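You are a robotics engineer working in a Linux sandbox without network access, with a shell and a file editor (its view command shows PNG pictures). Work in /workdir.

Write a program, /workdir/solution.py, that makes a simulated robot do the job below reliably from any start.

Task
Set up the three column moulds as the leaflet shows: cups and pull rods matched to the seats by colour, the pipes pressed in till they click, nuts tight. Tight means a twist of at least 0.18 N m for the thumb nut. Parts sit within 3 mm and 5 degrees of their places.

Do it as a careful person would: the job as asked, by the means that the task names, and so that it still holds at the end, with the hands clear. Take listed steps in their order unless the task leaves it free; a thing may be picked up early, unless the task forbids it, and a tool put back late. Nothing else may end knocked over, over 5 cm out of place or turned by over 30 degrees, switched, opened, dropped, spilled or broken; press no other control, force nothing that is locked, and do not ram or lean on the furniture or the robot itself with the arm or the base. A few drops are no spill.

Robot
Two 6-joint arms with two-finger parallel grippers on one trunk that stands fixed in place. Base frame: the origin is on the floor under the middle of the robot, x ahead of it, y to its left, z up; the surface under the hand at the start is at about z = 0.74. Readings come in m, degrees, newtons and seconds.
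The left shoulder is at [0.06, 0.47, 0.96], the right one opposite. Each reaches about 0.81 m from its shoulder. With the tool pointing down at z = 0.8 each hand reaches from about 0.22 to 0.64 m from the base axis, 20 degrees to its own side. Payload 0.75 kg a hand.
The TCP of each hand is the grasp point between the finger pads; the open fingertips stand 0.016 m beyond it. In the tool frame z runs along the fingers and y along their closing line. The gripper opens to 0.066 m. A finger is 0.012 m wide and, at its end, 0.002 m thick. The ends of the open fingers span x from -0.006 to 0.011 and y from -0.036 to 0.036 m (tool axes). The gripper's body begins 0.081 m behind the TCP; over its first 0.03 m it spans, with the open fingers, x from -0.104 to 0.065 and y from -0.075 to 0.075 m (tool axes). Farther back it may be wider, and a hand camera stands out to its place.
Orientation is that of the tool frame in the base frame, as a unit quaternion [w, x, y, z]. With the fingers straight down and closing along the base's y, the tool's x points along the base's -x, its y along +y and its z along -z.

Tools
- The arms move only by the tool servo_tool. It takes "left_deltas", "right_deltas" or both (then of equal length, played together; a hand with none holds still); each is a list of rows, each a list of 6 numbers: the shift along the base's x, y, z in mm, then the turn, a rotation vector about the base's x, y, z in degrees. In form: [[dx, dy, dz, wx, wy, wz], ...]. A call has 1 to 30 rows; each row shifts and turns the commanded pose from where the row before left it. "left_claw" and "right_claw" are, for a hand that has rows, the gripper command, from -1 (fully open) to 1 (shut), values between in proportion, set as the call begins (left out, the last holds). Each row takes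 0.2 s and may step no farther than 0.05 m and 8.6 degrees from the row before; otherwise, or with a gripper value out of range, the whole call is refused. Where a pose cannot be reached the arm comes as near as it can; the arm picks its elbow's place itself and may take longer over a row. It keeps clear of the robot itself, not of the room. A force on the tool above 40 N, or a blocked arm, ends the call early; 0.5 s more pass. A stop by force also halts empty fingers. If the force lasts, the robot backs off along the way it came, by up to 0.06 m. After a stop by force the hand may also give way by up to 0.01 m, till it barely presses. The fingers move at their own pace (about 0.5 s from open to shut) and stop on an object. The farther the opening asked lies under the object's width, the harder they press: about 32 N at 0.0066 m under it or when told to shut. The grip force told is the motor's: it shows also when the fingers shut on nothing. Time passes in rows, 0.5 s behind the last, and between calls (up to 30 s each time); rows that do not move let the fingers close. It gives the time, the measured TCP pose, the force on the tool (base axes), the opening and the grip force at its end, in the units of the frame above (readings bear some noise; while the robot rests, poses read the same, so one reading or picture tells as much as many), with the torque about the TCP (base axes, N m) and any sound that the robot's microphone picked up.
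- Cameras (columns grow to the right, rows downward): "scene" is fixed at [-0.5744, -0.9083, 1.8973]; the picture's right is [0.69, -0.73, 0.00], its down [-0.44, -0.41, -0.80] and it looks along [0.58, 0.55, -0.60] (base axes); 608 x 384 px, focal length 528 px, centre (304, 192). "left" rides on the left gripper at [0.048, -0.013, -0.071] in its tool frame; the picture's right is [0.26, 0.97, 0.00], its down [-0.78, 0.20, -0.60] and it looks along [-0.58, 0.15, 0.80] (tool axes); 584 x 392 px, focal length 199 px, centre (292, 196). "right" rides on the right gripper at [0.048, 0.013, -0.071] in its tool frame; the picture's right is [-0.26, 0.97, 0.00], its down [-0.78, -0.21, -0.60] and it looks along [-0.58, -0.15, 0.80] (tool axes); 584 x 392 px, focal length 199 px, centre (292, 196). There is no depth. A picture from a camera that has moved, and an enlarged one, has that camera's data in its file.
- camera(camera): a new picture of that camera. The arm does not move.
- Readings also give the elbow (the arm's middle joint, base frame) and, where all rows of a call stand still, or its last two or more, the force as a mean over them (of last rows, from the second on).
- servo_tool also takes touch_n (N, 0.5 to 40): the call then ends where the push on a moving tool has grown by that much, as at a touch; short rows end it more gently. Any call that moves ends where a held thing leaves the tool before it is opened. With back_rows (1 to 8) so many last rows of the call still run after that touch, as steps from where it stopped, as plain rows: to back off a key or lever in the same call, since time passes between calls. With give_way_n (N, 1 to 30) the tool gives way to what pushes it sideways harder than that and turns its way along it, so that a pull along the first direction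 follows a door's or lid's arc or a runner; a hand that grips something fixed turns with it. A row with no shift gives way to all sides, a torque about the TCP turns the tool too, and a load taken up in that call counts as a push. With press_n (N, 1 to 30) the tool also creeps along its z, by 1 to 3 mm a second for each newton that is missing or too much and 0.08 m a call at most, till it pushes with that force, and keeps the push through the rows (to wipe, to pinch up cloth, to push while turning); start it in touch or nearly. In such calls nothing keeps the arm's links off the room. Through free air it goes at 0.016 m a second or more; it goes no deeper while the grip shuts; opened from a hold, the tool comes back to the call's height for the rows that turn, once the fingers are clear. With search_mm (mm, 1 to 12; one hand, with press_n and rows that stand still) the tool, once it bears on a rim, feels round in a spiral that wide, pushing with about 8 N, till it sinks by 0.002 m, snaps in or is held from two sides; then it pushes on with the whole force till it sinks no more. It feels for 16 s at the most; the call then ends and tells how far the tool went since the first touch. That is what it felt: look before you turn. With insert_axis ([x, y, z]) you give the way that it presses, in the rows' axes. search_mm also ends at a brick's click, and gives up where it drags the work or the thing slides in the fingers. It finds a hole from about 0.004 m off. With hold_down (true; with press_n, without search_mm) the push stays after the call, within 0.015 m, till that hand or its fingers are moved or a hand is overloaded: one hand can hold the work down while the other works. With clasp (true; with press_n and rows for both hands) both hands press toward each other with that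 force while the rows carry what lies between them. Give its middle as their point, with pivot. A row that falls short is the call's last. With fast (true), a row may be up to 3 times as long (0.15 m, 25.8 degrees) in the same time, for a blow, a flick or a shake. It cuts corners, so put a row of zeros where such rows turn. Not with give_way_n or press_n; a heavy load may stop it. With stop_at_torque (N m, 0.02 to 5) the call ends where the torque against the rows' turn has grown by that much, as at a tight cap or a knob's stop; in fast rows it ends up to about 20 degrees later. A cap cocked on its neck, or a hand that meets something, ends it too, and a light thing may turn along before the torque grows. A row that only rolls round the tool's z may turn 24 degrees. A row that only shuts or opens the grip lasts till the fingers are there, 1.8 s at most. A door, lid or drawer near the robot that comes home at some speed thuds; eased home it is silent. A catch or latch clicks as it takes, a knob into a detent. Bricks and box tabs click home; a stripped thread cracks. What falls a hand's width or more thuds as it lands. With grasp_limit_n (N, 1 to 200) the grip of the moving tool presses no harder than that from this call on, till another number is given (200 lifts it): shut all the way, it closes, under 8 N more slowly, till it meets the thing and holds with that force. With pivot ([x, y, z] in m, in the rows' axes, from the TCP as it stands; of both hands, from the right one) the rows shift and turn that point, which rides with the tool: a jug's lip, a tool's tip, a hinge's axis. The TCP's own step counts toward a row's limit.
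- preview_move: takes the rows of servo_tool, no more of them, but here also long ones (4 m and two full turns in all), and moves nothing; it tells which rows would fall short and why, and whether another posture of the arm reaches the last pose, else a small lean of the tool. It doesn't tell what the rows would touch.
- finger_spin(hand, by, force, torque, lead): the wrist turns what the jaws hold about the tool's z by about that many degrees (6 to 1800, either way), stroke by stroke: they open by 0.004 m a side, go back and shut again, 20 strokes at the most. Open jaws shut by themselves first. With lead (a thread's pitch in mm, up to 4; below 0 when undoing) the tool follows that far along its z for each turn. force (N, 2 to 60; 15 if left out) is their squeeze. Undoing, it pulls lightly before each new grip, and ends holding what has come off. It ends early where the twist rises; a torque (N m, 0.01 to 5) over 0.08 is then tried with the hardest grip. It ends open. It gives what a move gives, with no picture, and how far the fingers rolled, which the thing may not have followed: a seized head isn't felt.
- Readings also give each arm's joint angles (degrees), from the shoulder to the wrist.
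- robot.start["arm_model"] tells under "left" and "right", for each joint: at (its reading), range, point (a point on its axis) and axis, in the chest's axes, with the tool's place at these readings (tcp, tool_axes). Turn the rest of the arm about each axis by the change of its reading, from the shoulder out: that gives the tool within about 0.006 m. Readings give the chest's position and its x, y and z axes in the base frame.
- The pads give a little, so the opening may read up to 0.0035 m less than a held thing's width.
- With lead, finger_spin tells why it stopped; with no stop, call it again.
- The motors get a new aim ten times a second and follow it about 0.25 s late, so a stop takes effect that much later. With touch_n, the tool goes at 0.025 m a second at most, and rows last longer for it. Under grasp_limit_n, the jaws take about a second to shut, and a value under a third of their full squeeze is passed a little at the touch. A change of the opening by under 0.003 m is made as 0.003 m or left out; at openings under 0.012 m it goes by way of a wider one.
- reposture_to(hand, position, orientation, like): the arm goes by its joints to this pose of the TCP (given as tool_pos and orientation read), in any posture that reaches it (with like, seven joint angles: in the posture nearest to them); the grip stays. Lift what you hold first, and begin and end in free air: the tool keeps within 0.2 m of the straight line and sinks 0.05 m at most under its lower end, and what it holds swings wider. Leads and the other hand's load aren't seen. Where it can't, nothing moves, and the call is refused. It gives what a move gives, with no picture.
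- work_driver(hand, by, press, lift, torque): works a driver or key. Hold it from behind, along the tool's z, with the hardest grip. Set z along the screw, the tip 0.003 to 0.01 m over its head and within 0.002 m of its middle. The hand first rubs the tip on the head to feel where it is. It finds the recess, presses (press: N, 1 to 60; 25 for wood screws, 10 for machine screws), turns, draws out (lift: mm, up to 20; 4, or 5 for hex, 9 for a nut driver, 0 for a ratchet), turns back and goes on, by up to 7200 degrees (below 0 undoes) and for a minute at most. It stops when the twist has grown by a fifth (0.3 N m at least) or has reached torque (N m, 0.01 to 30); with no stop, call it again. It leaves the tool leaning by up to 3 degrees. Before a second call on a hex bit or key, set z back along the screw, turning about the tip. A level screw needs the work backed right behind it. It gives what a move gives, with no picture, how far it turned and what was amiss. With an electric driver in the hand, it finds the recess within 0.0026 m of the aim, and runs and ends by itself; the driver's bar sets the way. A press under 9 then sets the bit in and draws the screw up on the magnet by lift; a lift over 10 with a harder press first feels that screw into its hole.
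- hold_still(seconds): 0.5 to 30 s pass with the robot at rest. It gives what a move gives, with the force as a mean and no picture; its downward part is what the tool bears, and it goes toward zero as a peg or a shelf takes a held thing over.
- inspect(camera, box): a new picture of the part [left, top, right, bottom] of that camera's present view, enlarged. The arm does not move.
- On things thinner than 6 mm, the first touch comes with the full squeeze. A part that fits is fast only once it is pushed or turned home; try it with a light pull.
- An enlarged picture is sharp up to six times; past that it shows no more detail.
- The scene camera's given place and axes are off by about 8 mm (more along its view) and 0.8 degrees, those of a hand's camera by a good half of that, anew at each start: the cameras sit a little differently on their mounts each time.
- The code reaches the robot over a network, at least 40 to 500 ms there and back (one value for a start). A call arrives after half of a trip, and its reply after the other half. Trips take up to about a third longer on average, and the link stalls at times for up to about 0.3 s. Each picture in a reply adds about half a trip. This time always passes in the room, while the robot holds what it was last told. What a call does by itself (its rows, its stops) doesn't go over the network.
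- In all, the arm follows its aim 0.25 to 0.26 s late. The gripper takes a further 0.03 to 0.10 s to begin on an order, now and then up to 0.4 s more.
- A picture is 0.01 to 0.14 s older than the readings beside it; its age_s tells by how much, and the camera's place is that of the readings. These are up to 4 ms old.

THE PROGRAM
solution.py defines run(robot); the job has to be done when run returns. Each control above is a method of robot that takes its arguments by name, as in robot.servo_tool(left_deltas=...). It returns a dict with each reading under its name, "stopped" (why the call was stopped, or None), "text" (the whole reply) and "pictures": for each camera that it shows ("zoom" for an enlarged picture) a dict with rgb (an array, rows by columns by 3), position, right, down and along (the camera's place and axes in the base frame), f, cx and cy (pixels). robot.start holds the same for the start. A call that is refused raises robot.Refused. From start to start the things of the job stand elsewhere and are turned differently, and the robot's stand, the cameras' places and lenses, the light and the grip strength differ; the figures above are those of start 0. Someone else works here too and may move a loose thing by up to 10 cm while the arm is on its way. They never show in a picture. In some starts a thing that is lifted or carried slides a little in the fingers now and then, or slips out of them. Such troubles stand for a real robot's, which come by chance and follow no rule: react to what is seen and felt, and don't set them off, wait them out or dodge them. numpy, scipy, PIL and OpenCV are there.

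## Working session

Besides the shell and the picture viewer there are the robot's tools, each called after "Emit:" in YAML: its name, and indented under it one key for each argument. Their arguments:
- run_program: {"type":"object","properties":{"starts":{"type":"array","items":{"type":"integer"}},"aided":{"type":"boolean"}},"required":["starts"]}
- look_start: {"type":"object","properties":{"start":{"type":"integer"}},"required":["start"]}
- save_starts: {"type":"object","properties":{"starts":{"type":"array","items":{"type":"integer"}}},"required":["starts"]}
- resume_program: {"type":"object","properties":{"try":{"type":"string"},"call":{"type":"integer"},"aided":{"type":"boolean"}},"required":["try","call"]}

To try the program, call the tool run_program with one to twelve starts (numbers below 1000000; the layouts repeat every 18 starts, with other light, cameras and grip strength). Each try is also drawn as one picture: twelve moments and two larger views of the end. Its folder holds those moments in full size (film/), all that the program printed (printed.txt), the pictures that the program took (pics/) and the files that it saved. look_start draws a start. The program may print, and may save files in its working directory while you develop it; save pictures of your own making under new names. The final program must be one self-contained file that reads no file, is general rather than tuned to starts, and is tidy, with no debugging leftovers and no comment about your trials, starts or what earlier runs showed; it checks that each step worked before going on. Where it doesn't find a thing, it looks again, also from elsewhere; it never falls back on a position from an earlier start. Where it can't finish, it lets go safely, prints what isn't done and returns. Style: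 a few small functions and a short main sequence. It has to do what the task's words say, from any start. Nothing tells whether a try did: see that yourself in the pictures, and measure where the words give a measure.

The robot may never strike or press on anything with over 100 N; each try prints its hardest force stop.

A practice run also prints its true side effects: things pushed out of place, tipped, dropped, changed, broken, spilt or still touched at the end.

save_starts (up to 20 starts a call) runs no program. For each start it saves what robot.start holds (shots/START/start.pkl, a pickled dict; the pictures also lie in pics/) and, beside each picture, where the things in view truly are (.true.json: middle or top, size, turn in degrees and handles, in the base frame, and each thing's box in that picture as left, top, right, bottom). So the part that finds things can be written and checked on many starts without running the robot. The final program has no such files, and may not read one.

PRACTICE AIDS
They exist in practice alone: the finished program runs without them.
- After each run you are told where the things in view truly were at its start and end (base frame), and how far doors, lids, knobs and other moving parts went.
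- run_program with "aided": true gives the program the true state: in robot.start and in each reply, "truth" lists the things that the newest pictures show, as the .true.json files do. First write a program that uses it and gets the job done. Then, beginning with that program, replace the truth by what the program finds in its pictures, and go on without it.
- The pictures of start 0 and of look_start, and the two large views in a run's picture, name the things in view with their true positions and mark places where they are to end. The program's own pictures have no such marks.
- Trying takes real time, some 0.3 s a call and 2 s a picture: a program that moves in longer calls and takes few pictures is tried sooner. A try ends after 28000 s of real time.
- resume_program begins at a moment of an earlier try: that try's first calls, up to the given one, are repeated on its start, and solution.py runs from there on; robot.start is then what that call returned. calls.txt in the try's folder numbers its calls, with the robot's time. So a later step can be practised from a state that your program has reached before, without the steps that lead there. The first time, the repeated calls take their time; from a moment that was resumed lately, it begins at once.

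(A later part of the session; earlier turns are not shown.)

```bash
cd /workdir; cat src/c_vision.py
```

```text
# ---------------------------------------------------------------- vision

SWELL, GRAIN = .3, 1.2
SEEN, FOUND = .35, .47


def sample(image, pixels):
    return cv2.remap(image, pixels.astype(np.float32), None, cv2.INTER_LINEAR)


class View:
    """A picture, with the frame of the camera that took it and the things that it may show."""

    def __init__(self, picture, camera, things):
        self.camera, self.things = camera, things
        self.f, self.centre = picture["f"], np.array([picture["cx"], picture["cy"]]) - .5
        self.size = np.array(picture["rgb"].shape[1::-1])
        self.rgb = cv2.GaussianBlur(picture["rgb"].astype(np.float32), (0, 0), .6)
        r, g, b = np.moveaxis(np.log(self.rgb + 10), 2, 0)
        self.tone = np.dstack([(r + g + b) / 3, r - g, g - b])
        self.gradients = {}

    def project(self, points):
        return points[..., :2] / np.maximum(points[..., 2:], 5 * MM) * self.f + self.centre

    def normals(self, T, points, tangents):
        along = self.project(apply(T, points + 1e-5 * tangents)) - self.project(apply(T, points))
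        return along[:, ::-1] * [-1, 1] / (norm(along, axis=1)[:, None] + 1e-12)

    def shows(self, points):
        pixels = self.project(points)
        return (points[..., Z] > 20 * MM) & ((pixels > 5) & (pixels < self.size - 6)).all(-1)

    def gradient(self, blur):
        if blur not in self.gradients:
            tone = cv2.GaussianBlur(self.tone, (0, 0), blur) * (2.5 * blur)
            self.gradients[blur] = np.gradient(tone, axis=1), np.gradient(tone, axis=0)
        return self.gradients[blur]

    def scene(self, without):
        back = inv(self.camera.pose())
        return [(thing, back @ thing.pose()) for thing in self.things if thing.known and thing is not without]

    def cast(self, scene, rays):
        """For each ray, the length, material and upward slope of what it meets in the scene."""
        depth, material, slope = np.full(len(rays), FAR), np.zeros(len(rays), int), np.zeros(len(rays))
        units, up = rays / norm(rays, axis=1)[:, None], self.camera.pose()[Z, :3]
        for thing, T in scene:
            for solid in thing.solids:
                centre = apply(T, solid.centre)
                gap = centre @ centre - solid.radius ** 2
                near = np.flatnonzero(units @ centre > (np.sqrt(gap) if gap > 0 else -FAR))
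                if len(near):
                    with np.errstate(all="ignore"):
                        t, normal = solid.cast(inv(T)[:3, 3], rays[near] @ T[:3, :3])
                    first = t < depth[near]
                    hit = near[first]
                    depth[hit], material[hit] = t[first], solid.material
                    slope[hit] = normal[first] * (up @ T[:3, Z]) * (solid.material != FINGER)
        return depth, material, slope

    def showing(self, materials):
        """A mask of the pixels where one of these materials is expected."""
        u, v = np.meshgrid(*((np.arange(2, size, 4) - centre) / self.f for size, centre in zip(self.size, self.centre)))
        material = self.cast(self.scene(None), np.c_[u.ravel(), v.ravel(), np.ones(u.size)])[1]
        mask = np.isin(material, materials).astype(np.float32).reshape(u.shape)
        return cv2.resize(mask, self.size.tolist())[..., None]


def agreement(gradients, pixels, normals, contrast):
    """For each set of pixels, how well the picture's edges there agree with the expected ones."""
    steps = sum(np.einsum("mnk,nk->mn", sample(gradient, pixels), contrast * normal[:, None])
                for gradient, normal in zip(gradients, normals.T))
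    return np.tanh(1.5 * steps).mean(1)


class Outline:
    """Points on the edges of a thing at pose T that a view shows, or would show if nothing were in the way.
    Details finer than `grain` are left out."""

    def __init__(self, view, thing, T, alone=False, grain=.3 * MM):
        self.view, self.T, eye = view, T, inv(T)[:3, 3]
        step = max(.7 * MM, 4 * norm(eye) / view.f)
        edges = [edge for solid in thing.solids if solid.material != UNKNOWN for edge in solid.edges(eye, step)]
        local, tangents = (np.concatenate(column) for column in zip(*edges))
        shown = view.shows(apply(T, local)) | alone
        local, tangents = local[shown], tangents[shown]
        points, normals = apply(T, local), view.normals(T, local, tangents)
        aside = np.c_[normals, 0 * normals[:, 0]] * grain / 2
        hits = view.cast([(thing, T)] + ([] if alone else view.scene(thing)), np.r_[points - aside, points + aside])
        depth, material, slope = (hit.reshape(2, -1) for hit in hits)
        contrast = CONTRAST[material[1]] - CONTRAST[material[0]]
        contrast[:, 0] += .35 * (material[0] == material[1]) * (slope[1] - slope[0])
        keep = ((depth.max(0) > 1 - MM / points[:, Z]) & (norm(contrast, axis=1) > .15)
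                & (material != UNKNOWN).all(0))
        self.local, self.tangents, self.normals = local[keep], tangents[keep], normals[keep]
        points, contrast = points[keep], contrast[keep]
        self.outward = np.clip(20 * (depth[1] - depth[0]), -1, 1)[keep]
        self.count, self.pixels = len(points), view.project(points)
        self.contrast = contrast / (contrast ** 2).sum(1)[:, None]
        self.scale = view.f / points[:, Z]
        J = (T[:2, :3] - (points[:, :2] / points[:, 2:])[..., None] * T[Z, :3]) * self.scale[:, None, None]
        self.J = np.concatenate([J, np.cross(self.local[:, None], J)], 2)

    def width(self, root):
        """How many pixels it moves under motions of this spread."""
        return np.sqrt(((self.J @ root) ** 2).sum((1, 2)).mean())

    def score(self, guesses, root, step):
        """How well the picture shows it after each of the motions `root @ guess`, which lie `step` apart."""
        blur = 2 ** np.clip(np.round(np.log2(self.width(root) * step / 4)), 0, 3)
        some = slice(None, None, self.count // 120 + 1)
        moves = guesses @ (self.J[some].reshape(-1, 6) @ root).T
        pixels = self.pixels[some] + moves.reshape(len(guesses), -1, 2)
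        return agreement(self.view.gradient(blur), pixels, self.normals[some], self.contrast[some])

    def match(self, reach):
        """For each point, how many pixels off the nearest fitting edge lies, and how well it fits."""
        offsets, along = np.arange(-reach - 2, reach + 2.01, .5), self.normals[:, None, ::-1] * [-1, 1]
        line = self.pixels[:, None] + offsets[:, None] * self.normals[:, None]
        rgb, tone = (sum(sample(image, np.clip(line + k * along, 0, self.view.size - 1)) for k in (-1, 0, 1)) / 3
                     for image in (self.view.rgb, self.view.tone))
        steep, offsets = norm(rgb[:, 3:-1] - rgb[:, 1:-3], axis=2), offsets[3:-3]
        before, here, after = steep[:, :-2], steep[:, 1:-1], steep[:, 2:]
        likeness = ((tone[:, 6:] - tone[:, :-6]) * self.contrast[:, None]).sum(2)
        weight = np.clip(2 * likeness, 0, 1) * (here >= before) * (here > after)
        offsets = offsets + np.clip((before - after) / np.minimum(before - 2 * here + after, -1e-6), -1, 1) / 4
        best = np.arange(self.count), (weight * np.exp(-(offsets / reach) ** 2)).argmax(1)
        return offsets[best], weight[best]


class Fit:
    """The pose of a thing in one or two views. Its quality is the share of the outline that was found."""

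    def __init__(self, views, thing, within=None):
        self.thing, self.quality = thing, 0.0
        outlines = [Outline(view, thing, inv(view.camera.pose()) @ thing.pose()) for view in views]
        self.outlines = [outline for outline in outlines if outline.count >= 12]
        self.count = sum(outline.count for outline in self.outlines)
        if not self.count:
            return
        starts = [inv(outline.T) for outline in self.outlines]
        self.J = np.concatenate([thing.jacobian(outline.view.camera) for outline in self.outlines])
        self.before = self.J @ Frame.cov @ self.J.T + block_diag(*[spread(.15, .1)] * len(starts))
        prior, self.change = np.linalg.inv(self.before), np.zeros(len(self.J))
        area = self.before if within is None else np.linalg.inv(prior + np.linalg.inv(within))
        for share, reach in ((1, 0), (1 / 16, 0), (0, 3), (0, 2), (0, 1.5)):
            if min(outline.count for outline in self.outlines) < 6:
                return
            steps, found = (self.search(area * share), 0) if share else self.solve(reach, prior)
            poses = [outline.T @ from_twist(step) for outline, step in zip(self.outlines, steps.reshape(-1, 6))]
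            self.change = np.concatenate([to_twist(start @ T) for start, T in zip(starts, poses)])
            if reach != 1.5 and steps.any():
                self.outlines = [Outline(outline.view, thing, T) for outline, T in zip(self.outlines, poses)]
        self.quality = found

    def search(self, cov, swarm=400):
        """The best small motion within the covariance, by a swarm of guesses that closes in."""
        root, n = np.linalg.cholesky(cov), len(cov)
        pairs = list(zip(self.outlines, root.reshape(-1, 6, n)))
        width = max(outline.width(rows) for outline, rows in pairs)
        guesses, step = np.r_[np.zeros((1, n)), RNG.normal(size=(2 * swarm, n)) * 1.2], 1.0
        while width * step > 1:
            score = np.average([outline.score(guesses, rows, step) for outline, rows in pairs], 0,
                               [min(outline.count, 75) for outline in self.outlines])
            best, step = guesses[np.argsort(.002 * (guesses ** 2).sum(1) - score)[:swarm // 20]], step * .6
            jumps = RNG.normal(size=(swarm, n)) * RNG.uniform(.2, .9, (swarm, 1)) * step
            guesses = np.r_[best, np.repeat(best, 20, 0) + jumps]
        return root @ guesses[0]

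    def solve(self, reach, prior):
        """Robust least squares on the nearest edges. Each view may show the outline a little too wide or narrow."""
        n, columns = len(prior), []
        for outline in self.outlines:
            noise = np.hypot(1, .3 * MM * outline.scale)
            offsets, weights = outline.match(reach * np.round(np.median(noise)))
            columns.append((np.einsum("nk,nkj->nj", outline.normals, outline.J) / noise[:, None],
                            (outline.outward / noise)[:, None], offsets / noise, weights,
                            np.full(outline.count, min(2, 150 / outline.count))))
        moves, swells, *rest = zip(*columns)
        J, (offsets, weights, worth) = np.c_[block_diag(*moves), block_diag(*swells)], map(np.concatenate, rest)
        prior, change = block_diag(prior, np.eye(n // 6) / SWELL ** 2), np.r_[self.change, np.zeros(n // 6)]
        step = np.zeros(len(prior))
        for _ in range(5):
            w = weights * worth / (1 + ((offsets - J @ step) * 2.5 / reach) ** 2) ** 2
            cov = np.linalg.inv(J.T @ (J * w[:, None]) + prior)
            step = cov @ (J.T @ (w * offsets) - prior @ change)
        self.after = cov[:n, :n]
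        self.swell = step[n:]  # dev
        return step[:n], np.average(weights * (abs(offsets - J @ step) < .8), weights=worth)

    def accept(self):
        Frame.observe(self.J, self.change, self.before, self.after)

    def pose(self):
        return self.thing.pose() @ from_twist(self.change[:6])

    def coverage(self):
        """The share of the thing's outline that nothing hides in the first view."""
        outline = self.outlines[0]
        return outline.count / Outline(outline.view, self.thing, outline.T, alone=True).count

    def merit(self):
        """The quality, less where the inside of the outline does not have the thing's colour."""
        material = self.thing.solids[0].material
        if not self.quality or material == WOOD:
            return self.quality
        outline, view, own = self.outlines[0], self.outlines[0].view, CONTRAST[material, 1:]
        ends = outline.pixels[RNG.integers(outline.count, size=(2, 600))]
        pixels = ends[0] + RNG.uniform(size=(600, 1)) * (ends[1] - ends[0])
        rays = np.c_[(pixels - view.centre) / view.f, np.ones(600)]
        inside = view.cast([(self.thing, outline.T)] + view.scene(self.thing), rays)[1] == material
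        hues = sample(view.tone, pixels[None])[0][inside, 1:]
        if norm(own) > .3:
            share = 2.5 * (hues @ own / norm(own) > np.maximum(.2, .8 * norm(hues, axis=1))).sum()
        else:
            share = 1.15 * (norm(hues, axis=1) < .17).sum()
        self.share = share / max(1, len(hues))  # dev
        return self.quality * min(1, share / len(hues) if len(hues) else 1) ** 2


def track(views, thing, leeways=()):
    """Fits a known thing to these views, with more leeway if it seems to have moved, and takes the fit in."""
    fit = Fit(views, thing)
    for mm in leeways:
        if fit.count > 25 and fit.quality < .55:
            before = Frame.cov.copy()
            thing.stir(mm)
            wider = Fit(views, thing)
            if wider.quality > max(fit.quality + .15, FOUND):
                fit = wider
            else:
                Frame.cov = before
    if fit.quality > SEEN:
        fit.accept()
    return fit


def scan(view, mask, thing, rest, yaws, cell=.08):
    """Tries a thing in this resting pose all over the table. Gives the best scores with their poses."""
    back, step, found = inv(view.camera.pose()), (3.2 if len(yaws) == 1 else 7) * MM, []
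    ticks = np.arange(-cell / 2, cell / 2, step) + step / 2
    offsets = np.array(box(ticks, ticks, [0]))
    for centre in box(np.arange(.26, .72, cell), np.arange(-.52, .56, cell), [0]):
        middle = apply(back, centre + rest[:3, 3])
        if view.shows(middle + offsets @ back[:3, :3].T).any():
            outline = Outline(view, thing, back @ pose(centre) @ rest, alone=True, grain=step * GRAIN)
            some = slice(None, None, outline.count // 70 + 1)
            blur = 2 ** np.clip(np.round(np.log2(.5 * step * view.f / middle[Z])), 0, 3)
            gradients = [gradient * mask for gradient in view.gradient(blur)]
            for yaw in yaws:
                T = pose(centre) @ turn(Z, yaw) @ rest
                pixels = view.project(apply(back @ T, outline.local[some]) + (offsets @ back[:3, :3].T)[:, None])
                normals = view.normals(back @ T, outline.local[some], outline.tangents[some])
                scores = agreement(gradients, pixels, normals, outline.contrast[some])
                found.append((scores.max(), pose(offsets[scores.argmax()]) @ T))
    return sorted(found, key=lambda option: -option[0])
```

```bash
cd /workdir; cat src/d_arm.py src/e_plan.py
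```

```text
# ---------------------------------------------------------------- arms

UPPER_ARM, FOREARM, HAND, FULL_OPENING = 0.30594, 0.3, 0.1997, 0.066
SHOULDERS = dict(left=np.array([.06, .47, .96]), right=np.array([.06, -.47, .96]))
JOINTS = ((Z, 0), (Y, 0), (Y, UPPER_ARM), (Z, FOREARM), (Y, 0), (Z, 0))
SAG = np.array([0, -.8, -.45, 0, -.25, 0]) * DEG
PLAY = np.array([.2, .6, .1, 0, 0, 0]) * DEG
STILL = [0.0] * 6
STIFFNESS = np.array([80, 240, 250, 25, 50, 15])


def links(q):
    return [shift(z=length) @ turn(axis, angle) for (axis, length), angle in zip(JOINTS, q)]


def forward(side, q):
    return np.linalg.multi_dot([pose(SHOULDERS[side]), *links(q), shift(z=HAND)])


def inverse(side, T):
    x, y, z = T[:3, 3] - HAND * T[:3, Z] - SHOULDERS[side]
    elbow = np.arccos(np.clip((x * x + y * y + z * z - UPPER_ARM ** 2 - FOREARM ** 2) / (2 * UPPER_ARM * FOREARM), -1, 1))
    swing = np.arctan2(y, x)
    lift = np.arctan2(np.hypot(x, y), z) - np.arctan2(FOREARM * np.sin(elbow), UPPER_ARM + FOREARM * np.cos(elbow))
    W = (turn(Z, swing) @ turn(Y, lift + elbow)).T @ T
    return np.array([swing, lift, elbow, np.arctan2(W[Y, Z], W[X, Z]), np.arccos(np.clip(W[Z, Z], -1, 1)),
                     np.arctan2(W[Z, Y], -W[Z, X])])


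def read_pose(reply, side):
    return pose(reply[side + "_tool_pos"], Rotation.from_quat(np.roll(reply[side + "_orientation"], -1)).as_matrix())


def camera_pose(picture):
    axes = np.c_[picture["right"], picture["down"], picture["along"]]
    return pose(picture["position"], Rotation.from_matrix(axes).as_matrix())


class Linkage:
    """The chain of frames from the shoulder to the tool, its camera and its fingers."""

    def __init__(self, start, side):
        self.side, self.opening = side, None
        self.chain = [Frame(None, pose(SHOULDERS[side]), spread(6, .7))]
        for (axis, _), deg in zip(JOINTS, (1, 1, 1, 2, 2, 2)):
            self.chain.append(Frame(self.chain[-1], np.eye(4), spread(.3, np.where(np.arange(3) == axis, deg, .05))))
        self.tool = Frame(self.chain[-1], shift(z=HAND), spread(.5, .12))
        mount = inv(read_pose(start, side)) @ camera_pose(start["pictures"][side])
        self.camera = Frame(self.tool, mount, spread((3, 3, 6), .6))
        self.fingers = Frame(self.tool, np.eye(4), spread(.4, .4))
        self.fingers.known, self.fingers.kind = True, "fingers"
        self.q = inverse(side, read_pose(start, side))
        self.sense(read_pose(start, side), start[side + "_opening"])

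    def sense(self, T, opening):
        """Takes in a read pose. The tool's small unmodelled error fades with the way gone."""
        q = inverse(self.side, T)
        keep = np.exp(-norm(q - self.q) / (25 * DEG))
        self.tool.loosen(spread(.5, .12) * (1 - keep ** 2), keep)
        self.tool.fix, self.q = from_twist(to_twist(self.tool.fix) * keep), q
        for frame, link in zip(self.chain[1:], links(q)):
            frame.nominal = link
        if self.opening is None or abs(opening - self.opening) > .15 * MM:
            self.opening, self.fingers.solids = opening, hand_shape(opening)

    def true_pose(self, q):
        nominal = [self.chain[0].nominal, *links(q), self.tool.nominal]
        return np.linalg.multi_dot([T @ frame.fix for T, frame in zip(nominal, self.chain + [self.tool])])

    def joints(self, T, rounds=3):
        """The joint readings at which the tool truly is at T."""
        aim = T
        for _ in range(rounds):
            q = inverse(self.side, aim)
            aim = T @ inv(self.true_pose(q)) @ forward(self.side, q)
        return inverse(self.side, aim)


class Arm(Linkage):
    """Moves by joint angles, with each joint's command led by the friction it has to overcome."""

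    def __init__(self, robot, side):
        super().__init__(robot.start, side)
        self.robot, self.held, self.reply, self.heard = robot, None, robot.start, ""
        self.command = self.q + SAG
        self.lens = {key: robot.start["pictures"][side][key] for key in ("f", "cx", "cy")}

    def rows_to(self, command):
        start, self.command = self.command, command
        for n in range(1, 200):
            poses = [forward(self.side, q) for q in np.linspace(start, command, n + 1)]
            rows = np.array([np.r_[(B - A)[:3, 3] / MM, to_twist(B @ inv(A))[3:] / DEG] for A, B in zip(poses, poses[1:])])
            if norm(rows[:, :3], axis=1).max() < 40 and norm(rows[:, 3:], axis=1).max() < 8:
                break
        return rows.tolist()

    def send(self, rows, opening=None):
        claw = {} if opening is None else {self.side + "_claw": float(1 - 2 * opening / FULL_OPENING)}
        for i in range(0, len(rows), 30):
            self.reply = self.robot.servo_tool(**{self.side + "_deltas": rows[i:i + 30]}, **claw)
            self.sense(read_pose(self.reply, self.side), self.reply[self.side + "_opening"])
            self.heard += str(self.reply.get("heard") or "")
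            if self.reply["stopped"]:
                self.command = self.q + SAG
                raise Trouble(f"the {self.side} arm was stopped: {self.reply['stopped']}")

    def follow(self, path, opening=None, wait=0, gently=True, touching=False):
        """Goes through joint readings. In free air the command's offset is learnt from the end pose."""
        rows, q, slack = [STILL] * wait, self.q, np.clip(self.command - self.q - SAG, -PLAY, PLAY)
        for goal in path:
            q, slack = goal, np.clip(slack + 5 * (goal - q), -PLAY, PLAY)
            rows += self.rows_to(q + SAG + slack)
        while gently and norm(rows[-1][:3]) + 3 * norm(rows[-1][3:]) > .12:
            rows += np.outer((.45, .55), rows.pop()).tolist()
        self.send(rows, opening)
        if not touching:
            self.command += (.6 if gently else 1) * (self.q + SAG + slack - self.command)

    def line(self, start, end, step):
        """Joint readings along a straight line between two true poses of the tool."""
        twist = to_twist(inv(start) @ end)
        n = int(max(norm(twist[:3]) / step, norm(twist[3:]) / (6 * DEG))) + 1
        return [self.joints(start @ from_twist(twist * (k + 1) / n)) for k in range(n)]

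    def slide(self, T, step=8 * MM, **options):
        self.follow(self.line(self.tool.pose(), T, step), **options)

    def rise(self, z, step=8 * MM, **options):
        self.slide(shift(z=z) @ self.tool.pose(), step, **options)

    def rates(self, point):
        """How a point of the tool moves with each joint."""
        places = np.array([apply(self.true_pose(self.q + step), point) for step in np.eye(7, 6) * 1e-6])
        return (places[:6] - places[6]).T * 1e6

    def settle(self, T, point, across, below, above):
        """Corrects the pose until this point of the tool is where it belongs. The wrist does the fine work."""
        for tries in range(7):
            miss = apply(self.tool.pose(), point) - apply(T, point)
            twisted = norm(to_twist(inv(T) @ self.tool.pose())[3:])
            rough = norm(miss[:2]) > 3 * MM or miss[Z] > above or twisted > 1.5 * DEG
            if miss[Z] < -below or rough and tries < 4:
                self.follow([self.joints(T)])
            elif norm(miss[:2]) > across:
                nudge = np.linalg.solve(self.rates(point)[:2, 3:5], .85 * miss[:2])
                self.follow([self.q - np.r_[0, 0, 0, np.clip(nudge, -2 * DEG, 2 * DEG), 0]])
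            else:
                break

    def push(self, q, point, force):
        """Sends the joints so far past q that this point of the tool presses straight down."""
        goal = q + SAG - force * self.rates(point)[Z] / STIFFNESS
        rows = [row for command in np.linspace(self.command, goal, 4)[1:] for row in self.rows_to(command)]
        self.send(rows + [STILL] * 2)

    def twist(self):
        """The torque about the tool's own axis."""
        return self.reply[self.side + "_torque"] @ self.tool.pose()[:3, Z]

    def grip(self, opening):
        self.send([STILL] * 3, opening)

    def holding(self):
        return self.held and self.opening > self.held.width / 2

    def photograph(self, points=None):
        """A picture from the hand's camera, enlarged to just show these points."""
        size = 2 * np.array([self.lens["cx"], self.lens["cy"]])
        zoom = 1
        if points is not None:
            x, y, z = apply(inv(self.camera.pose()), points).T
            pixels = np.clip(size / 2 + self.lens["f"] * np.c_[x, y] / np.maximum(z, MM)[:, None], 0, size)
            zoom = np.clip((size / (1.25 * np.ptp(pixels, axis=0) + 12)).min(), 1, 6)
        if zoom < 1.2:
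            picture = self.robot.camera(camera=self.side)["pictures"][self.side]
        else:
            half = size / 2 / zoom
            centre = np.clip((pixels.min(0) + pixels.max(0)) / 2, half, size - half)
            area = np.r_[centre - half, centre + half].round().astype(int).tolist()
            picture = self.robot.inspect(camera=self.side, box=area)["pictures"]["zoom"]
        self.sense(camera_pose(picture) @ inv(self.camera.nominal), self.opening)
        return picture


# ---------------------------------------------------------------- parts and planning

# For each kind: the width between the fingers, and the heights at which their pads take it from above and from below.
GRIPS = dict(cup=(51.2, 18, 9), pipe=(44, 108, 108), brace=(58, 9, 9), nut=(26.6, 15, 9), rod=(15, 168, 168),
             collar=(56, 27, 23))
PAD = np.array([3, 0, 9]) * MM
LOWEST = np.array([-100, -80, 18, -150, 22, -170]) * DEG
HIGHEST = np.array([120, 78, 150, 150, 121, 170]) * DEG


class Part(Frame):
    """A part, with its origin at its foot. `give` is how its pose may change for each mm that it is pushed."""

    def __init__(self, kind, colour):
        super().__init__(None, np.eye(4), spread(0, 0))
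        self.kind, self.colour, self.solids = kind, colour, shape(kind, colour)
        self.name = f"{colour} {kind}" if colour in SEAT_X else kind
        self.known = self.upset = self.clicked = False
        self.home = self.goal = self.place = None
        self.width, *self.grip_heights = np.array(GRIPS.get(kind, (0, 0, 0))) * MM
        self.cloud = np.concatenate([points for solid in self.solids
                                     for points, _ in solid.edges(np.array([1., 0, 0]), 15 * MM)])
        self.height, self.give = self.cloud[:, Z].max(), spread(0, 0)
        self.tried = np.zeros(2 * len(self.grips()))

    def middle(self):
        return apply(self.pose(), np.array([0, 0, self.height / 2]))

    def points(self):
        return apply(self.pose(), self.cloud)

    def flip(self):
        return shift(z=self.height) @ turn(X, np.pi)

    def rests(self):
        """The ways in which it may rest on a level surface, each with the headings that make a difference."""
        if self.kind in ("base", "brace"):
            return [(np.eye(4), np.arange(0, 360 if self.kind == "base" else 180, 5) * DEG)]
        T = turn(X, (93.6 if self.kind == "rod" else 90) * DEG) @ shift(z=-self.height / 2)
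        lying = shift(z=-apply(T, self.cloud)[:, Z].min()) @ T
        step = 9 if self.height > .1 else 20
        rests = [(np.eye(4), [0]), (lying, np.arange(0, 180 if self.kind == "pipe" else 360, step) * DEG)]
        return rests + [(self.flip(), [0])] * int(self.height < .1)

    def lay(self, T):
        """Assumes that it rests somewhere near T. Gives the covariance of a close search."""
        lift, slant = dict(base=(.3, .1), nut=(3, 10)).get(self.kind, (4, 5) if self.upset else (2.5, 1))
        level, swing = shift(z=self.height / 2) @ pose(axes=T[:3, :3].T), 15 if self.height < .1 else 4
        self.put(None, T, about(level, spread((50, 50, lift), (slant, slant, 20))))
        self.give = about(level, spread((1, 1, lift / 20), (slant / 10, slant / 10, .3 if self.kind == "base" else .7)))
        return about(level, spread((5, 5, 99), (99, 99, 4 if self.kind == "brace" else swing)))

    def hang(self, parent, T, give, mm):
        """Assumes that it is at T on this parent, to within so many mm."""
        self.put(parent, T, give * mm ** 2)
        self.give, self.known = give, True

    def lose(self):
        self.put(None, self.pose(), spread(0, 0))
        self.known, self.upset = False, True

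    def stir(self, mm):
        """Allows for its having been pushed by about this much, along with what it stands on."""
        self.loosen(self.give * mm ** 2)
        if isinstance(self.parent, Part):
            self.parent.stir(mm)

    def gape(self):
        return min(FULL_OPENING, self.width + 18 * MM)

    def spins(self):
        """The turns about its axis that leave it the same."""
        return np.arange(0, 360, dict(brace=180, nut=45).get(self.kind, 15)) * DEG

    def grips(self):
        """Poses of the tool on the part, with the lean of each."""
        most = dict(brace=72, pipe=96, rod=96).get(self.kind, 168)
        offsets = np.arange(-72, 73, 18) * MM if self.kind == "brace" else [0]
        return [(lean * DEG, shift(x, 0, self.grip_heights[abs(lean) > 90]) @ turn(Y, np.pi - lean * DEG) @ pose(-PAD))
                for lean in range(-most, most + 1, 12) for x in offsets]


class Place:
    """Where a part goes: a pose on the part at another place, or on the table.

    In mm over that pose: `entry` is the rim that the foot has to pass, `over` anything higher that is in
    the way, and `slack` how high the part may stay. `play` is how far it may lie to the side.
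    """

    def __init__(self, on, nominal, parts=(), entry=0, over=0, slack=0, play=2):
        self.on, self.nominal, self.parts, self.part = on, nominal, parts, None
        self.entry, self.over, self.slack, self.play = np.array([entry, max(entry, over), slack, play]) * MM
        self.spin, self.aside = 0, np.zeros(2)

    def pose(self):
        return self.on.part.pose() @ self.nominal if self.on else self.nominal

    def aim(self, arm, z, T=np.eye(4)):
        """The tool's pose that holds its part this high over the place."""
        return shift(*self.aside, z) @ self.pose() @ T @ turn(Z, self.spin) @ inv(arm.held.pose()) @ arm.tool.pose()

    def height(self, part):
        return (part.pose() - self.pose())[Z, 3]

    def distance(self, part):
        """How far the part's middle lies beside the place's axis."""
        return norm(apply(inv(self.pose()), part.middle())[:2])

    def holds(self, part, aside):
        return (tilt(inv(self.pose()) @ part.pose()) < 5 * DEG and self.distance(part) < aside
                and -5 * MM < self.height(part) < self.slack + 3 * MM)


def hand_balls(opening):
    """The hand as balls (x, y, z, radius) in the tool frame."""
    d = np.linspace(0, 96, 13)
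    xs = (-1.4 - .33 * d, 3.5 - .05 * d, np.minimum(8.3 + .21 * d + 14 * (d > 35), 32))
    ys = (opening / MM / 2 + .09 * d, opening / MM / 2 + 2.2 + .41 * d)
    fingers = [np.c_[x, side * y, 16 - d, 0 * d] for x in xs for y in ys for side in (-1, 1)]
    blocks = ((box((-20, 0, 20), np.linspace(-63, 63, 8), (-93, -118)), 13),
              (box(np.linspace(-92, 53, 9), (-15, 15), (-93, -122)), 13),
              (box([48], (-15, 0, 15), [-76]), 12), (box([0], [0], (-150, -175, -200)), 45))
    return np.concatenate(fingers + [np.c_[centres, np.full(len(centres), r)] for centres, r in blocks]) * MM


def strain(q):
    """How awkward a posture is: stretched, near the wrist's singularity or twisted."""
    if (q < LOWEST).any() or (q > HIGHEST).any():
        return np.inf
    _, _, elbow, twist, bend, roll = q / DEG
    return (max(0, 45 - elbow) / 10) ** 2 + (max(0, 40 - bend) / 15) ** 2 + (twist / 60) ** 2 + (roll / 300) ** 2


class Room:
    """What the hands have to keep clear of."""

    def __init__(self, parts, without=None):
        self.solids = [(solid, inv(part.pose()), apply(part.pose(), solid.centre)) for part in parts
                       if part.known and part is not without or part.kind == "base" for solid in part.solids
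                       if part.kind != "base" or solid.material < RINGS]
        self.back = max(parts[0].middle()[X], .45) + .15

    def clearance(self, arm, T, q, balls):
        elbow = apply(pose(SHOULDERS[arm.side]) @ turn(Z, q[0]) @ turn(Y, q[1]), np.array([0, 0, UPPER_ARM]))
        points = np.r_[apply(T, balls[:, :3]), np.linspace(T[:3, 3] - HAND * T[:3, Z], elbow, 8)]
        radii = np.r_[balls[:, 3], np.full(8, .04)]
        behind = self.back + .25 * (points[:, Z] - TABLE) - points[:, X] + np.maximum(0, abs(points[:, Y]) - .25)
        above = (points[:, Z] - radii).min() - TRAY
        gap = min(.04, min(above, 3 * above) + 8 * MM, (behind - radii).min())
        low, high = (points - radii[:, None]).min(0), (points + radii[:, None]).max(0)
        for solid, back, centre in self.solids:
            if norm(centre - np.clip(centre, low, high)) - solid.radius < gap:
                gap = min(gap, (solid.distance(apply(back, points)) - radii).min())
        return gap

    def best_spin(self, arm, place, spins, grip, opening, rise):
        """The cost and the spin of the best way to hold this grip at a place and up to `rise` above."""
        options = []
        for spin in spins:
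            T = place @ turn(Z, spin) @ grip
            if T[Z, Z] < -.2 and abs(T[Z, Y]) < .3 and abs(np.clip(q := inverse(arm.side, T), LOWEST, HIGHEST) - q).max() < .25:
                poses = [shift(z=z) @ T for z in (0, rise / 2, rise)]
                qs = [arm.joints(T, 1) for T in poses]
                options.append((max(map(strain, qs)) + 30 * T[Z, Y] ** 2 + T[Z, Z] + 1, spin, poses, qs))
        best, balls = (np.inf, None), hand_balls(opening) if options else None
        for cost, spin, poses, qs in sorted(options, key=lambda option: option[0]):
            if cost < best[0]:
                gap = min(self.clearance(arm, T, q, balls) for T, q in zip(poses, qs))
                best = min(best, (cost + (max(0, 12 - gap / MM) / 4) ** 2 if gap > -2 * MM else np.inf, spin),
                           key=lambda option: option[0])
        return best

    def path(self, arm, goal, balls):
        """Joint readings that lead to the goal: straight, or up, across and down, or by a point drawn at random."""
        def gap(q):
            return self.clearance(arm, arm.true_pose(q), q, balls)

        def moved(q, way):
            T = pose(way) @ forward(arm.side, q)
            wrist = T[:3, 3] - HAND * T[:3, Z] - SHOULDERS[arm.side]
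            T[:2, 3] -= wrist[:2] * max(0, 1 - np.sqrt(max(.01, .596 ** 2 - wrist[Z] ** 2)) / norm(wrist[:2]))
            return np.clip(inverse(arm.side, T), LOWEST, HIGHEST)

        def ways():
            heights = np.array([forward(arm.side, q)[Z, 3] for q in (arm.q, goal)])
            yield [goal]
            for rises in heights.max() + np.arange(0, .25, .03)[:, None] - heights:
                yield [moved(q, (0, 0, z)) for q, z in zip((arm.q, goal), rises)] + [goal]
            for _ in range(60):
                first, last = (moved(q, RNG.uniform((-.02, -.02, 0), (.01, .02, .12))) for q in (arm.q, goal))
                yield [first, moved(first + RNG.uniform() * (last - first), RNG.uniform((-.2, -.05, -.03), (0, .05, .15))), last, goal]

        best, enough = (-np.inf, None), min(.025, gap(arm.q) - 3 * MM, gap(goal) - 3 * MM)
        for count, path in enumerate(ways()):
            least = np.inf
            for a, b in zip([arm.q] + path, path):
                for q in np.linspace(a, b, int(abs(b - a).max() / (3 * DEG)) + 2)[1:]:
                    least = min(least, gap(q)) if least > best[0] else least
            best = max(best, (least, path), key=lambda option: option[0])
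            if best[0] >= min(enough, .025 if count < 9 else .015):
                break
        return best[1]
```

```bash
cd /workdir; cat src/f_job.py
```

```text
# ---------------------------------------------------------------- looking

def note(*words): pass  # dev
UNITS = np.r_[[MM] * 3, [DEG] * 3]  # dev


def guesses(view, part, anyhow):
    """For each way and level on which a part may rest: how far to trust it, the resting pose and likely poses."""
    base = view.things[0]
    levels = [TABLE if part is base else TRAY]
    if part.upset and part.kind not in ("base", "brace"):
        levels += [TABLE + BOARD_TOP * MM] + [brace.points()[:, Z].max() for brace in view.things[1:2] if brace.place]
    mask = view.showing([BACKGROUND, WOOD] if part.upset else [BACKGROUND])
    for level in levels:
        for rest, yaws in part.rests()[:3 if anyhow else 1]:
            rest, likely = shift(z=level) @ rest, []
            for score, T in scan(view, mask, part, rest, yaws):
                supported = level == levels[0] or base.solids[0].distance(apply(inv(base.pose()), [[*T[:2, 3], TABLE]])) < .01
                distinct = all(abs(T - other)[:3, 3].max() > .015 or abs(T - other).max() > .5 for other in likely)
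                if score > .12 and supported and distinct and len(likely) < (16 if part.kind in ("base", "nut") else 6):
                    likely.append(T)
            yield (1 if tilt(rest) < 1 and part.kind != "brace" else .85) * (1 if level == levels[0] else .9), rest, likely


def spot(view, part, anyhow, least):
    """Looks all over a view for a part whose place is not known, and takes it in if it is there."""
    others = [thing.middle() for thing in view.things if isinstance(thing, Part) and thing.known and not thing.parent]
    best, last = (least, None, None), part.pose()
    for trust, rest, likely in guesses(view, part, anyhow):
        for T in likely:
            for _ in range(3 if best[0] < .65 * trust or T is likely[0] else 0):
                fit = Fit([view], part, part.lay(T))
                merit = fit.quality and trust * fit.merit() * fit.coverage()
                if merit < .25 or any(norm(apply(fit.pose(), [0, 0, part.height / 2]) - c) < .022 for c in others):
                    break
                best = max(best, (merit, T, fit), key=lambda option: option[0])
                way = fit.pose() @ inv(rest)
                T = shift(*apply(way, [0, 0, rest[Z, 3]])[:2]) @ turn(Z, heading(way)) @ rest
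        if best[0] > .6 and not part.upset:
            break
    merit, T, fit = best
    part.lay(T if fit else last)
    if fit:
        fit.accept()
        part.known = True
        note("found", part.name, merit, part.middle() / MM, tilt(part.pose()) / DEG)


def stations(jitter):
    """Places to look at the table from: the side, the tool's pose and the corners of what it shows."""
    for x, z, depth, ys in ((.31, 1.14, .39, (-.07, -.31, .1, .27)), (.3, 1.02, .24, (-.04, -.22, -.4, .06, .22, .38)),
                            (.43, 1.02, .24, (-.1, -.25, -.42, .1, .25, .4))):
        for y in ys + RNG.uniform(-jitter, jitter, len(ys)):
            corners = box((x - .045 - jitter, x - .045 + depth), (y - .17, y + .17), [TRAY]) + [(x + depth - .1, y, .9)]
            yield "left" if y > 0 else "right", shift(x, y, z) @ turn(Y, np.pi - 16 * DEG), np.array(corners)


class Bench:
    """The two arms and the parts, and the ways to see and to handle them."""

    def __init__(self, robot):
        self.arms = [Arm(robot, side) for side in SHOULDERS]
        self.base, self.brace = Part("base", "wood"), Part("brace", "wood")
        self.cups, self.rods = ({colour: Part(kind, colour) for colour in SEAT_X} for kind in ("cup", "rod"))
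        self.pipes, self.collars, self.nuts = ([Part(kind, colour) for _ in range(n)] for kind, colour, n in
                                               (("pipe", "white", 3), ("collar", "black", 3), ("nut", "black", 2)))
        self.parts = [self.base, self.brace, *self.cups.values(), *self.collars, *self.pipes, *self.rods.values(), *self.nuts]
        self.sites, self.away = [], set(self.arms)
        for arm in self.arms:
            self.look([arm])

    def other(self, arm):
        return self.arms[arm is self.arms[0]]

    def look(self, arms, first=(), points=None, others=0):
        """Takes a picture from each of these hands. Fits the base, these parts and so many others near them."""
        things = self.parts + [arm.fingers for arm in self.arms]
        views = [View(arm.photograph(points), arm.camera, things) for arm in arms]
        for arm, view in zip(arms, views):
            if not arm.held:
                track([view], arm.fingers)
        fits = {part: track(views, part, (3, 10)) for part in (self.base, *first) if part.known}
        centre = first[0].middle() if first else arms[0].tool.pose()[:3, 3]
        near = sorted((part for part in self.parts if part.known), key=lambda part: norm(part.middle() - centre))
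        return views, fits | {part: track(views, part) for part in near[:others] if part not in fits}

    def watch(self, arm, part, rim):
        """Looks closely from both hands at a part and at what stands round the point `rim`. Gives the part's fit."""
        placed = [thing for thing in self.parts if thing.place and thing is not part]
        guides = sorted(placed, key=lambda thing: norm(thing.points() - rim, axis=1).min())[:3]
        for guide in guides:
            guide.loosen(guide.give)
        self.base.stir(.3)
        points = np.r_[part.points(), rim + box((-.04, .04), (-.04, .04), (-.03, 0))]
        fits = self.look([arm, self.other(arm)], [*guides, part], points)[1]
        fit = fits.pop(part)
        if sum(each.count for each in fits.values()) > 100 and max(each.quality for each in fits.values()) < SEEN:
            self.base.lose()
        return fit

    def search(self, effort=0):
        """Looks from one station after another until every part is known, first where it or its like was seen."""
        tour, fresh = list(stations(.03 * (effort > 1))), not self.base.known and not self.base.upset
        for count in range(len(tour)):
            lost = [part for part in self.parts if not part.known]
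            if not lost:
                return
            hints = [part.middle() for part in lost[:1] + self.parts if part.kind == lost[0].kind and part.middle()[Z] > TABLE]
            if hints and (count >= 4 or not fresh):
                tour.sort(key=lambda station: norm(station[2].mean(0) - hints[0]))
            side, T, corners = tour.pop(0)
            arm = self.arms[side == "right"]
            self.travel(arm, T, FULL_OPENING)
            (view,), missed = self.look([arm], points=corners, others=len(self.parts))[0], set()
            for part in lost:
                if not missed & {part.name, "base"}:
                    spot(view, part, count >= 4 or not fresh, FOUND - .02 * max(0, effort - 1))
                    missed |= set() if part.known else {part.name}

    # ------------------------------------------------------------ moving

    def park(self, arm):
        """Puts a hand where it is out of the way and sees the base from the side."""
        side = np.sign(SHOULDERS[arm.side][Y])
        x, y = np.clip(self.base.middle()[:2], (.47, -.12), (.56, .12))
        T = shift(x - .21, y + .27 * side, 1.04) @ turn(Z, -50 * DEG * side) @ turn(Y, np.pi - 46 * DEG)
        arm.follow(self.way(arm, T), FULL_OPENING, gently=False)
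        self.away.discard(arm)
        if self.base.known:
            self.look([arm], others=5)

    def way(self, arm, T):
        balls = hand_balls(FULL_OPENING)
        if arm.held:
            cloud = apply(inv(arm.tool.pose()), arm.held.points())
            balls = np.r_[balls, np.c_[cloud, np.zeros(len(cloud))]]
        return Room(self.parts + [self.other(arm).fingers], arm.held).path(arm, arm.joints(T), balls)

    def travel(self, arm, T, opening=None):
        """Moves a hand through free air, after parking the other one."""
        if self.other(arm) in self.away:
            self.park(self.other(arm))
        self.away.add(arm)
        arm.follow(self.way(arm, T), opening, gently=False)

    # ------------------------------------------------------------ taking

    def approach(self, arm, part, aim):
        """Brings the open fingers round a part, to the tool pose `aim()`."""
        def above(z):
            return shift(z=part.points()[:, Z].max() - apply(aim(), PAD)[Z] + z) @ aim()

        self.travel(arm, above(.037), part.gape())
        for again in (True, False):
            part.loosen(part.give)
            fits = self.look([arm], [part], others=7)[1]
            gone = [thing for thing, fit in fits.items() if not thing.place and
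                    (fit.merit() < .4 if thing is part else fit.count > 60 and fit.quality < .15)]
            for thing in gone:
                thing.lose()
            if gone:
                raise Trouble(f"the {gone[0].name} is not where it was")
            if again:
                arm.slide(above(.017))
        arm.settle(above(.017), PAD, 1.5 * MM, 6 * MM, 6 * MM)
        arm.slide(shift(z=2 * MM) @ aim())
        arm.settle(aim(), PAD, 1.2 * MM, 1.5 * MM, 2 * MM)

    def pick(self, arm, part, grip):
        self.approach(arm, part, lambda: part.pose() @ grip)
        if part.goal.distance(part) > .04:
            part.home = part.pose()
            if tilt(part.home) < 4 * DEG and part.home[Z, 3] < TRAY + 5 * MM and part.kind in ("cup", "pipe", "collar"):
                self.sites.append(part.home[:3, 3])
        arm.grip(0)
        if abs(arm.opening - part.width + MM) > 4 * MM:
            part.lose()
            raise Trouble(f"the fingers did not get the {part.name}")
        arm.held, arm.heard = part, ""
        part.hang(arm.tool, inv(grip), about(grip @ pose(PAD), spread((1, .2, 1), (.8, 2, .8))), 1.5)
        self.lift(arm)
        self.look([arm], [part])
        note("in hand", part.name, to_twist(grip @ inv(arm.tool.pose()) @ part.pose()) / UNITS, arm.reply[arm.side + "_gripper_force"])

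    @staticmethod
    def lift(arm):
        """Lifts the held part off the table, or out of the place that it was going to."""
        part = arm.held
        out = part.goal.over + .01 - part.goal.height(part) if part.goal.distance(part) < .04 else 0
        arm.rise(max(.035, out), gently=False)

    def stops(self, part, lying):
        """Free poses on the table in which to set a part down, upright or lying."""
        room, rest, cloud = Room(self.parts, part), part.rests()[lying][0], np.r_[part.cloud, part.cloud * (.4, .4, 1)]
        sites = [np.r_[apply(part.home if part.parent else part.pose(), [0, 0, part.height / 2])[:2], TRAY]] * lying
        poses = []
        for site in sites + sorted(self.sites, key=lambda site: abs(site[Y])):
            for T in [pose(site) @ turn(Z, yaw * DEG) @ rest for yaw in range(0, 360 if lying else 1, 30)]:
                free = all(solid.distance(apply(back @ T, cloud)).min() > 6 * MM for solid, back, _ in room.solids)
                if free and all(abs(T - other).max() > .04 for other in poses):
                    poses.append(T)
        return poses[:30 if lying else 4]

    def route(self, part, place, fussy):
        """The cheapest way of a part to its place: the cost, the arm, the end and the grip to take it by,
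        and the pose in which to set it down on the way, if it has to be taken anew."""
        room, ends = Room(self.parts, part), [np.eye(4)] + [part.flip()] * int(part.kind == "pipe" and tilt(part.pose()) > 1)
        grips = [(arm, lean, grip) for arm in self.arms for lean, grip in part.grips()]

        def costs(T, opening=part.gape(), rise=.04):
            return np.array([room.best_spin(arm, T, part.spins(), grip, opening, rise)[0] for arm, _, grip in grips])

        first, stops, tables = np.array([costs(part.pose() @ end) for end in ends]), [None], []
        last = costs(place.pose(), part.width + 6 * MM, place.over + .02) + part.tried + [
            fussy * (lean / (30 * DEG)) ** 2 + 20 * abs(apply(grip, PAD)[X]) for _, lean, grip in grips]
        onward = [last]
        for lying, bearable in ((False, 7), (True, 22)) if part is not self.brace else ():
            if (first[:, None] + onward).min() > bearable:
                stops += self.stops(part, lying)
                tables += [costs(T) for T in stops[len(tables) + 1:]]
                for _ in range(2):
                    onward = [last] + [table + 5 + (table + onward).min() for table in tables]
        totals = first[:, None] + onward
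        end, stop, index = np.unravel_index(totals.argmin(), totals.shape)
        return totals.min(), part, index, ends[end], stops[stop]

    def fetch(self, place, fussy):
        """Takes the handiest part for a place in a grip in which it can be put in. Gives the arm."""
        for _ in range(5):
            parts = [part for part in place.parts if part.known and not part.place]
            routes = [self.route(part, place, fussy) for part in [part for part in parts if part.goal is place] or parts]
            if not routes:
                raise Trouble(f"no {place.parts[0].name} is in sight")
            cost, part, index, end, stop = min(routes, key=lambda route: route[0])
            if cost == np.inf:
                raise Trouble(f"no arm can bring the {part.name} to its place")
            arm, (_, grip) = self.arms[index // len(part.grips())], part.grips()[index % len(part.grips())]
            note("fetch", part.name, cost, (arm.side, round(_ / DEG)), "" if stop is None else "relay %s %.0f" % (stop[:3, 3] / MM, tilt(stop) / DEG))
            if end[Z, 3]:
                part.hang(None, part.pose() @ end, part.give, 2)
            part.goal, spin = place, Room(self.parts, part).best_spin(arm, part.pose(), part.spins(), grip, part.gape(), .04)[1]
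            self.pick(arm, part, turn(Z, spin) @ grip)
            if stop is None:
                part.tried[index] += 2
                return arm
            self.set_down(arm, [stop])
        raise Trouble(f"the {part.name} does not come to lie well")

    # ------------------------------------------------------------ putting

    def bring(self, arm, places):
        """Carries the held part over the first of these places at which it can be put well. Gives that place."""
        part, options = arm.held, []
        room, grip = Room(self.parts, part), inv(part.pose()) @ arm.tool.pose()
        for place in places:
            cost, place.spin = room.best_spin(arm, place.pose(), part.spins(), grip, part.width + 6 * MM, place.over + .015)
            options.append((max(cost, 8), place))
        cost, place = min(options, key=lambda option: option[0])
        if cost == np.inf:
            raise Trouble(f"the {part.name} cannot be put down in this grip")
        place.aside = np.zeros(2)
        self.travel(arm, place.aim(arm, place.over + .025))
        part.stir(1)
        return place

    def sight(self, arm, place, z):
        """Measures where the held part is against the rim at this height over its place."""
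        for _ in range(2):
            if not arm.holding():
                raise Trouble(f"the {arm.held.name} has left the fingers")
            fit = self.watch(arm, arm.held, place.pose()[:3, 3] + [0, 0, z])
            if not self.base.known:
                raise Trouble("the base is not where it was")
            if fit.quality > FOUND:
                return
            arm.held.stir(4)
        raise Trouble(f"the {arm.held.name} cannot be made out in the fingers")

    def hover(self, arm, place, z, T=np.eye(4)):
        """Holds the part a little over the height z, and measures it there."""
        if place.height(arm.held) < z - 6 * MM:
            arm.rise(z - place.height(arm.held), 4 * MM, touching=True)
        arm.slide(place.aim(arm, z + 2 * MM, T))
        arm.held.stir(.4)
        self.sight(arm, place, z)

    @staticmethod
    def line_up(arm, place, z, T=np.eye(4)):
        """Brings the held part's foot over its place, to half a millimetre."""
        arm.settle(place.aim(arm, z, T), apply(inv(arm.tool.pose()), arm.held.pose()[:3, 3]), .5 * MM, 2 * MM, 4 * MM)
        note("lined up", arm.held.name, to_twist(inv(shift(z=z) @ place.pose() @ T) @ arm.held.pose()) / UNITS, place.aside / MM)

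    @staticmethod
    def lower(arm, place, z):
        """Moves the held part's foot straight to this height over its place. Tells how high it stays."""
        way = place.pose()[:3, 3] + [*place.aside, z] - arm.held.pose()[:3, 3]
        arm.slide(pose(way) @ arm.tool.pose(), 4 * MM, touching=True)
        note("lowered", arm.held.name, z * 1000, (arm.held.pose() - place.pose())[:3, 3] / MM)
        return place.height(arm.held)

    def enter(self, arm, place):
        """Gets the held part past the rim and down to its place, as told by the arm's giving way and by sight.
        If it keeps meeting the rim, it is tried nearer and farther, since depth is what a camera judges worst."""
        bottom = place.slack - 4 * MM
        depths = [z for z in (place.entry - 8 * MM, place.entry - 16 * MM) if z > bottom + 2 * MM]
        depths += [place.slack + 5 * MM] * int(place.entry > place.slack + .03) + [bottom]
        sight = (place.pose() - self.other(arm).camera.pose())[:2, 3]
        for offset in (0, 0, 0, 1.2, -1.2, 0, 2.4, -2.4):
            place.aside = offset * MM * sight / norm(sight)
            self.hover(arm, place, place.entry + 4.5 * MM)
            self.line_up(arm, place, place.entry + 4.5 * MM)
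            if all(self.lower(arm, place, z) < min(place.entry - 2 * MM, max(z, place.slack) + 8 * MM) for z in depths):
                arm.held.stir(1)
                self.sight(arm, place, place.entry)
                note("down", arm.held.name, to_twist(inv(place.pose()) @ arm.held.pose()) / UNITS)
                if place.holds(arm.held, 10 * MM) or "snap" in arm.heard:
                    return
        raise Trouble(f"the {arm.held.name} does not go in")

    def release(self, arm, place):
        """Lets go, lifts the hand clear and checks the part."""
        part, arm.held = arm.held, None
        part.clicked = "snap" in arm.heard
        part.lose()
        arm.grip(part.gape())
        arm.rise(part.points()[:, Z].max() - apply(arm.tool.pose(), PAD)[Z] + .03)
        self.confirm(arm, part, place)
        if not (part.place if place.on else part.known):
            raise Trouble(f"the {part.name} does not stand at its place")

    def confirm(self, arm, part, place):
        """Looks whether a part that has left the hand is at this place, askew on it, or gone."""
        last, parent, yaw = part.pose(), place.on and place.on.part, heading(inv(place.pose()) @ part.pose())
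        part.hang(parent, place.nominal @ shift(z=place.slack) @ turn(Z, yaw), spread(1, 1), 1.5)
        quality = self.watch(arm, part, place.pose()[:3, 3] + [0, 0, place.entry]).quality
        note("released", part.name, quality, to_twist(inv(place.pose()) @ part.pose()) / UNITS)
        if parent and quality > .4 and place.holds(part, 4 * MM):
            x, y, z = apply(inv(place.pose()), part.middle())
            yaw = heading(inv(place.pose()) @ part.pose())
            T = shift(*np.clip((x, y), -place.play, place.play), np.clip(z - part.height / 2, 0, place.slack * 1.2))
            T = T @ turn(Z, round(yaw / np.pi) * np.pi if part is self.brace else yaw)
            part.hang(parent, place.nominal @ T, spread((place.play / MM / 10,) * 2 + (.05,), .03), 4)
            part.place, place.part = place, part
        elif quality > FOUND and place.height(part) > -5 * MM:
            part.hang(None, part.pose(), spread(1, .7), 1)
        else:
            part.hang(None, last, part.give, 0)
            part.lose()
        part.upset = not part.known

    def set_down(self, arm, poses):
        place = self.bring(arm, [Place(None, T) for T in poses])
        self.watch(arm, arm.held, place.pose()[:3, 3])
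        arm.slide(place.aim(arm, 6 * MM))
        self.lower(arm, place, -3 * MM)
        self.release(arm, place)

    def empty(self, arm):
        """Frees a hand. What it holds stays at its place if it is there, else it is put back."""
        part = arm.held
        if not arm.holding():
            if part:
                part.lose()
            arm.held = None
            arm.grip(min(FULL_OPENING, arm.opening + 18 * MM))
            if arm.tool.pose()[Z, 3] < TABLE + .22:
                arm.rise(.05)
        elif part.goal.holds(part, 4 * MM):
            self.release(arm, part.goal)
        else:
            self.lift(arm)
            self.set_down(arm, [part.home] + ([] if part is self.brace else self.stops(part, False) + self.stops(part, True)))

    def recover(self, effort):
        """Frees the hands and looks for what is lost, first at its place if it was lost close to it."""
        for arm in list(self.away):
            self.empty(arm)
        for part in self.parts:
            if self.base.known and not part.known and part.goal and part.goal.distance(part) < .04:
                self.confirm(self.arms[0], part, part.goal)
        self.search(effort)
```

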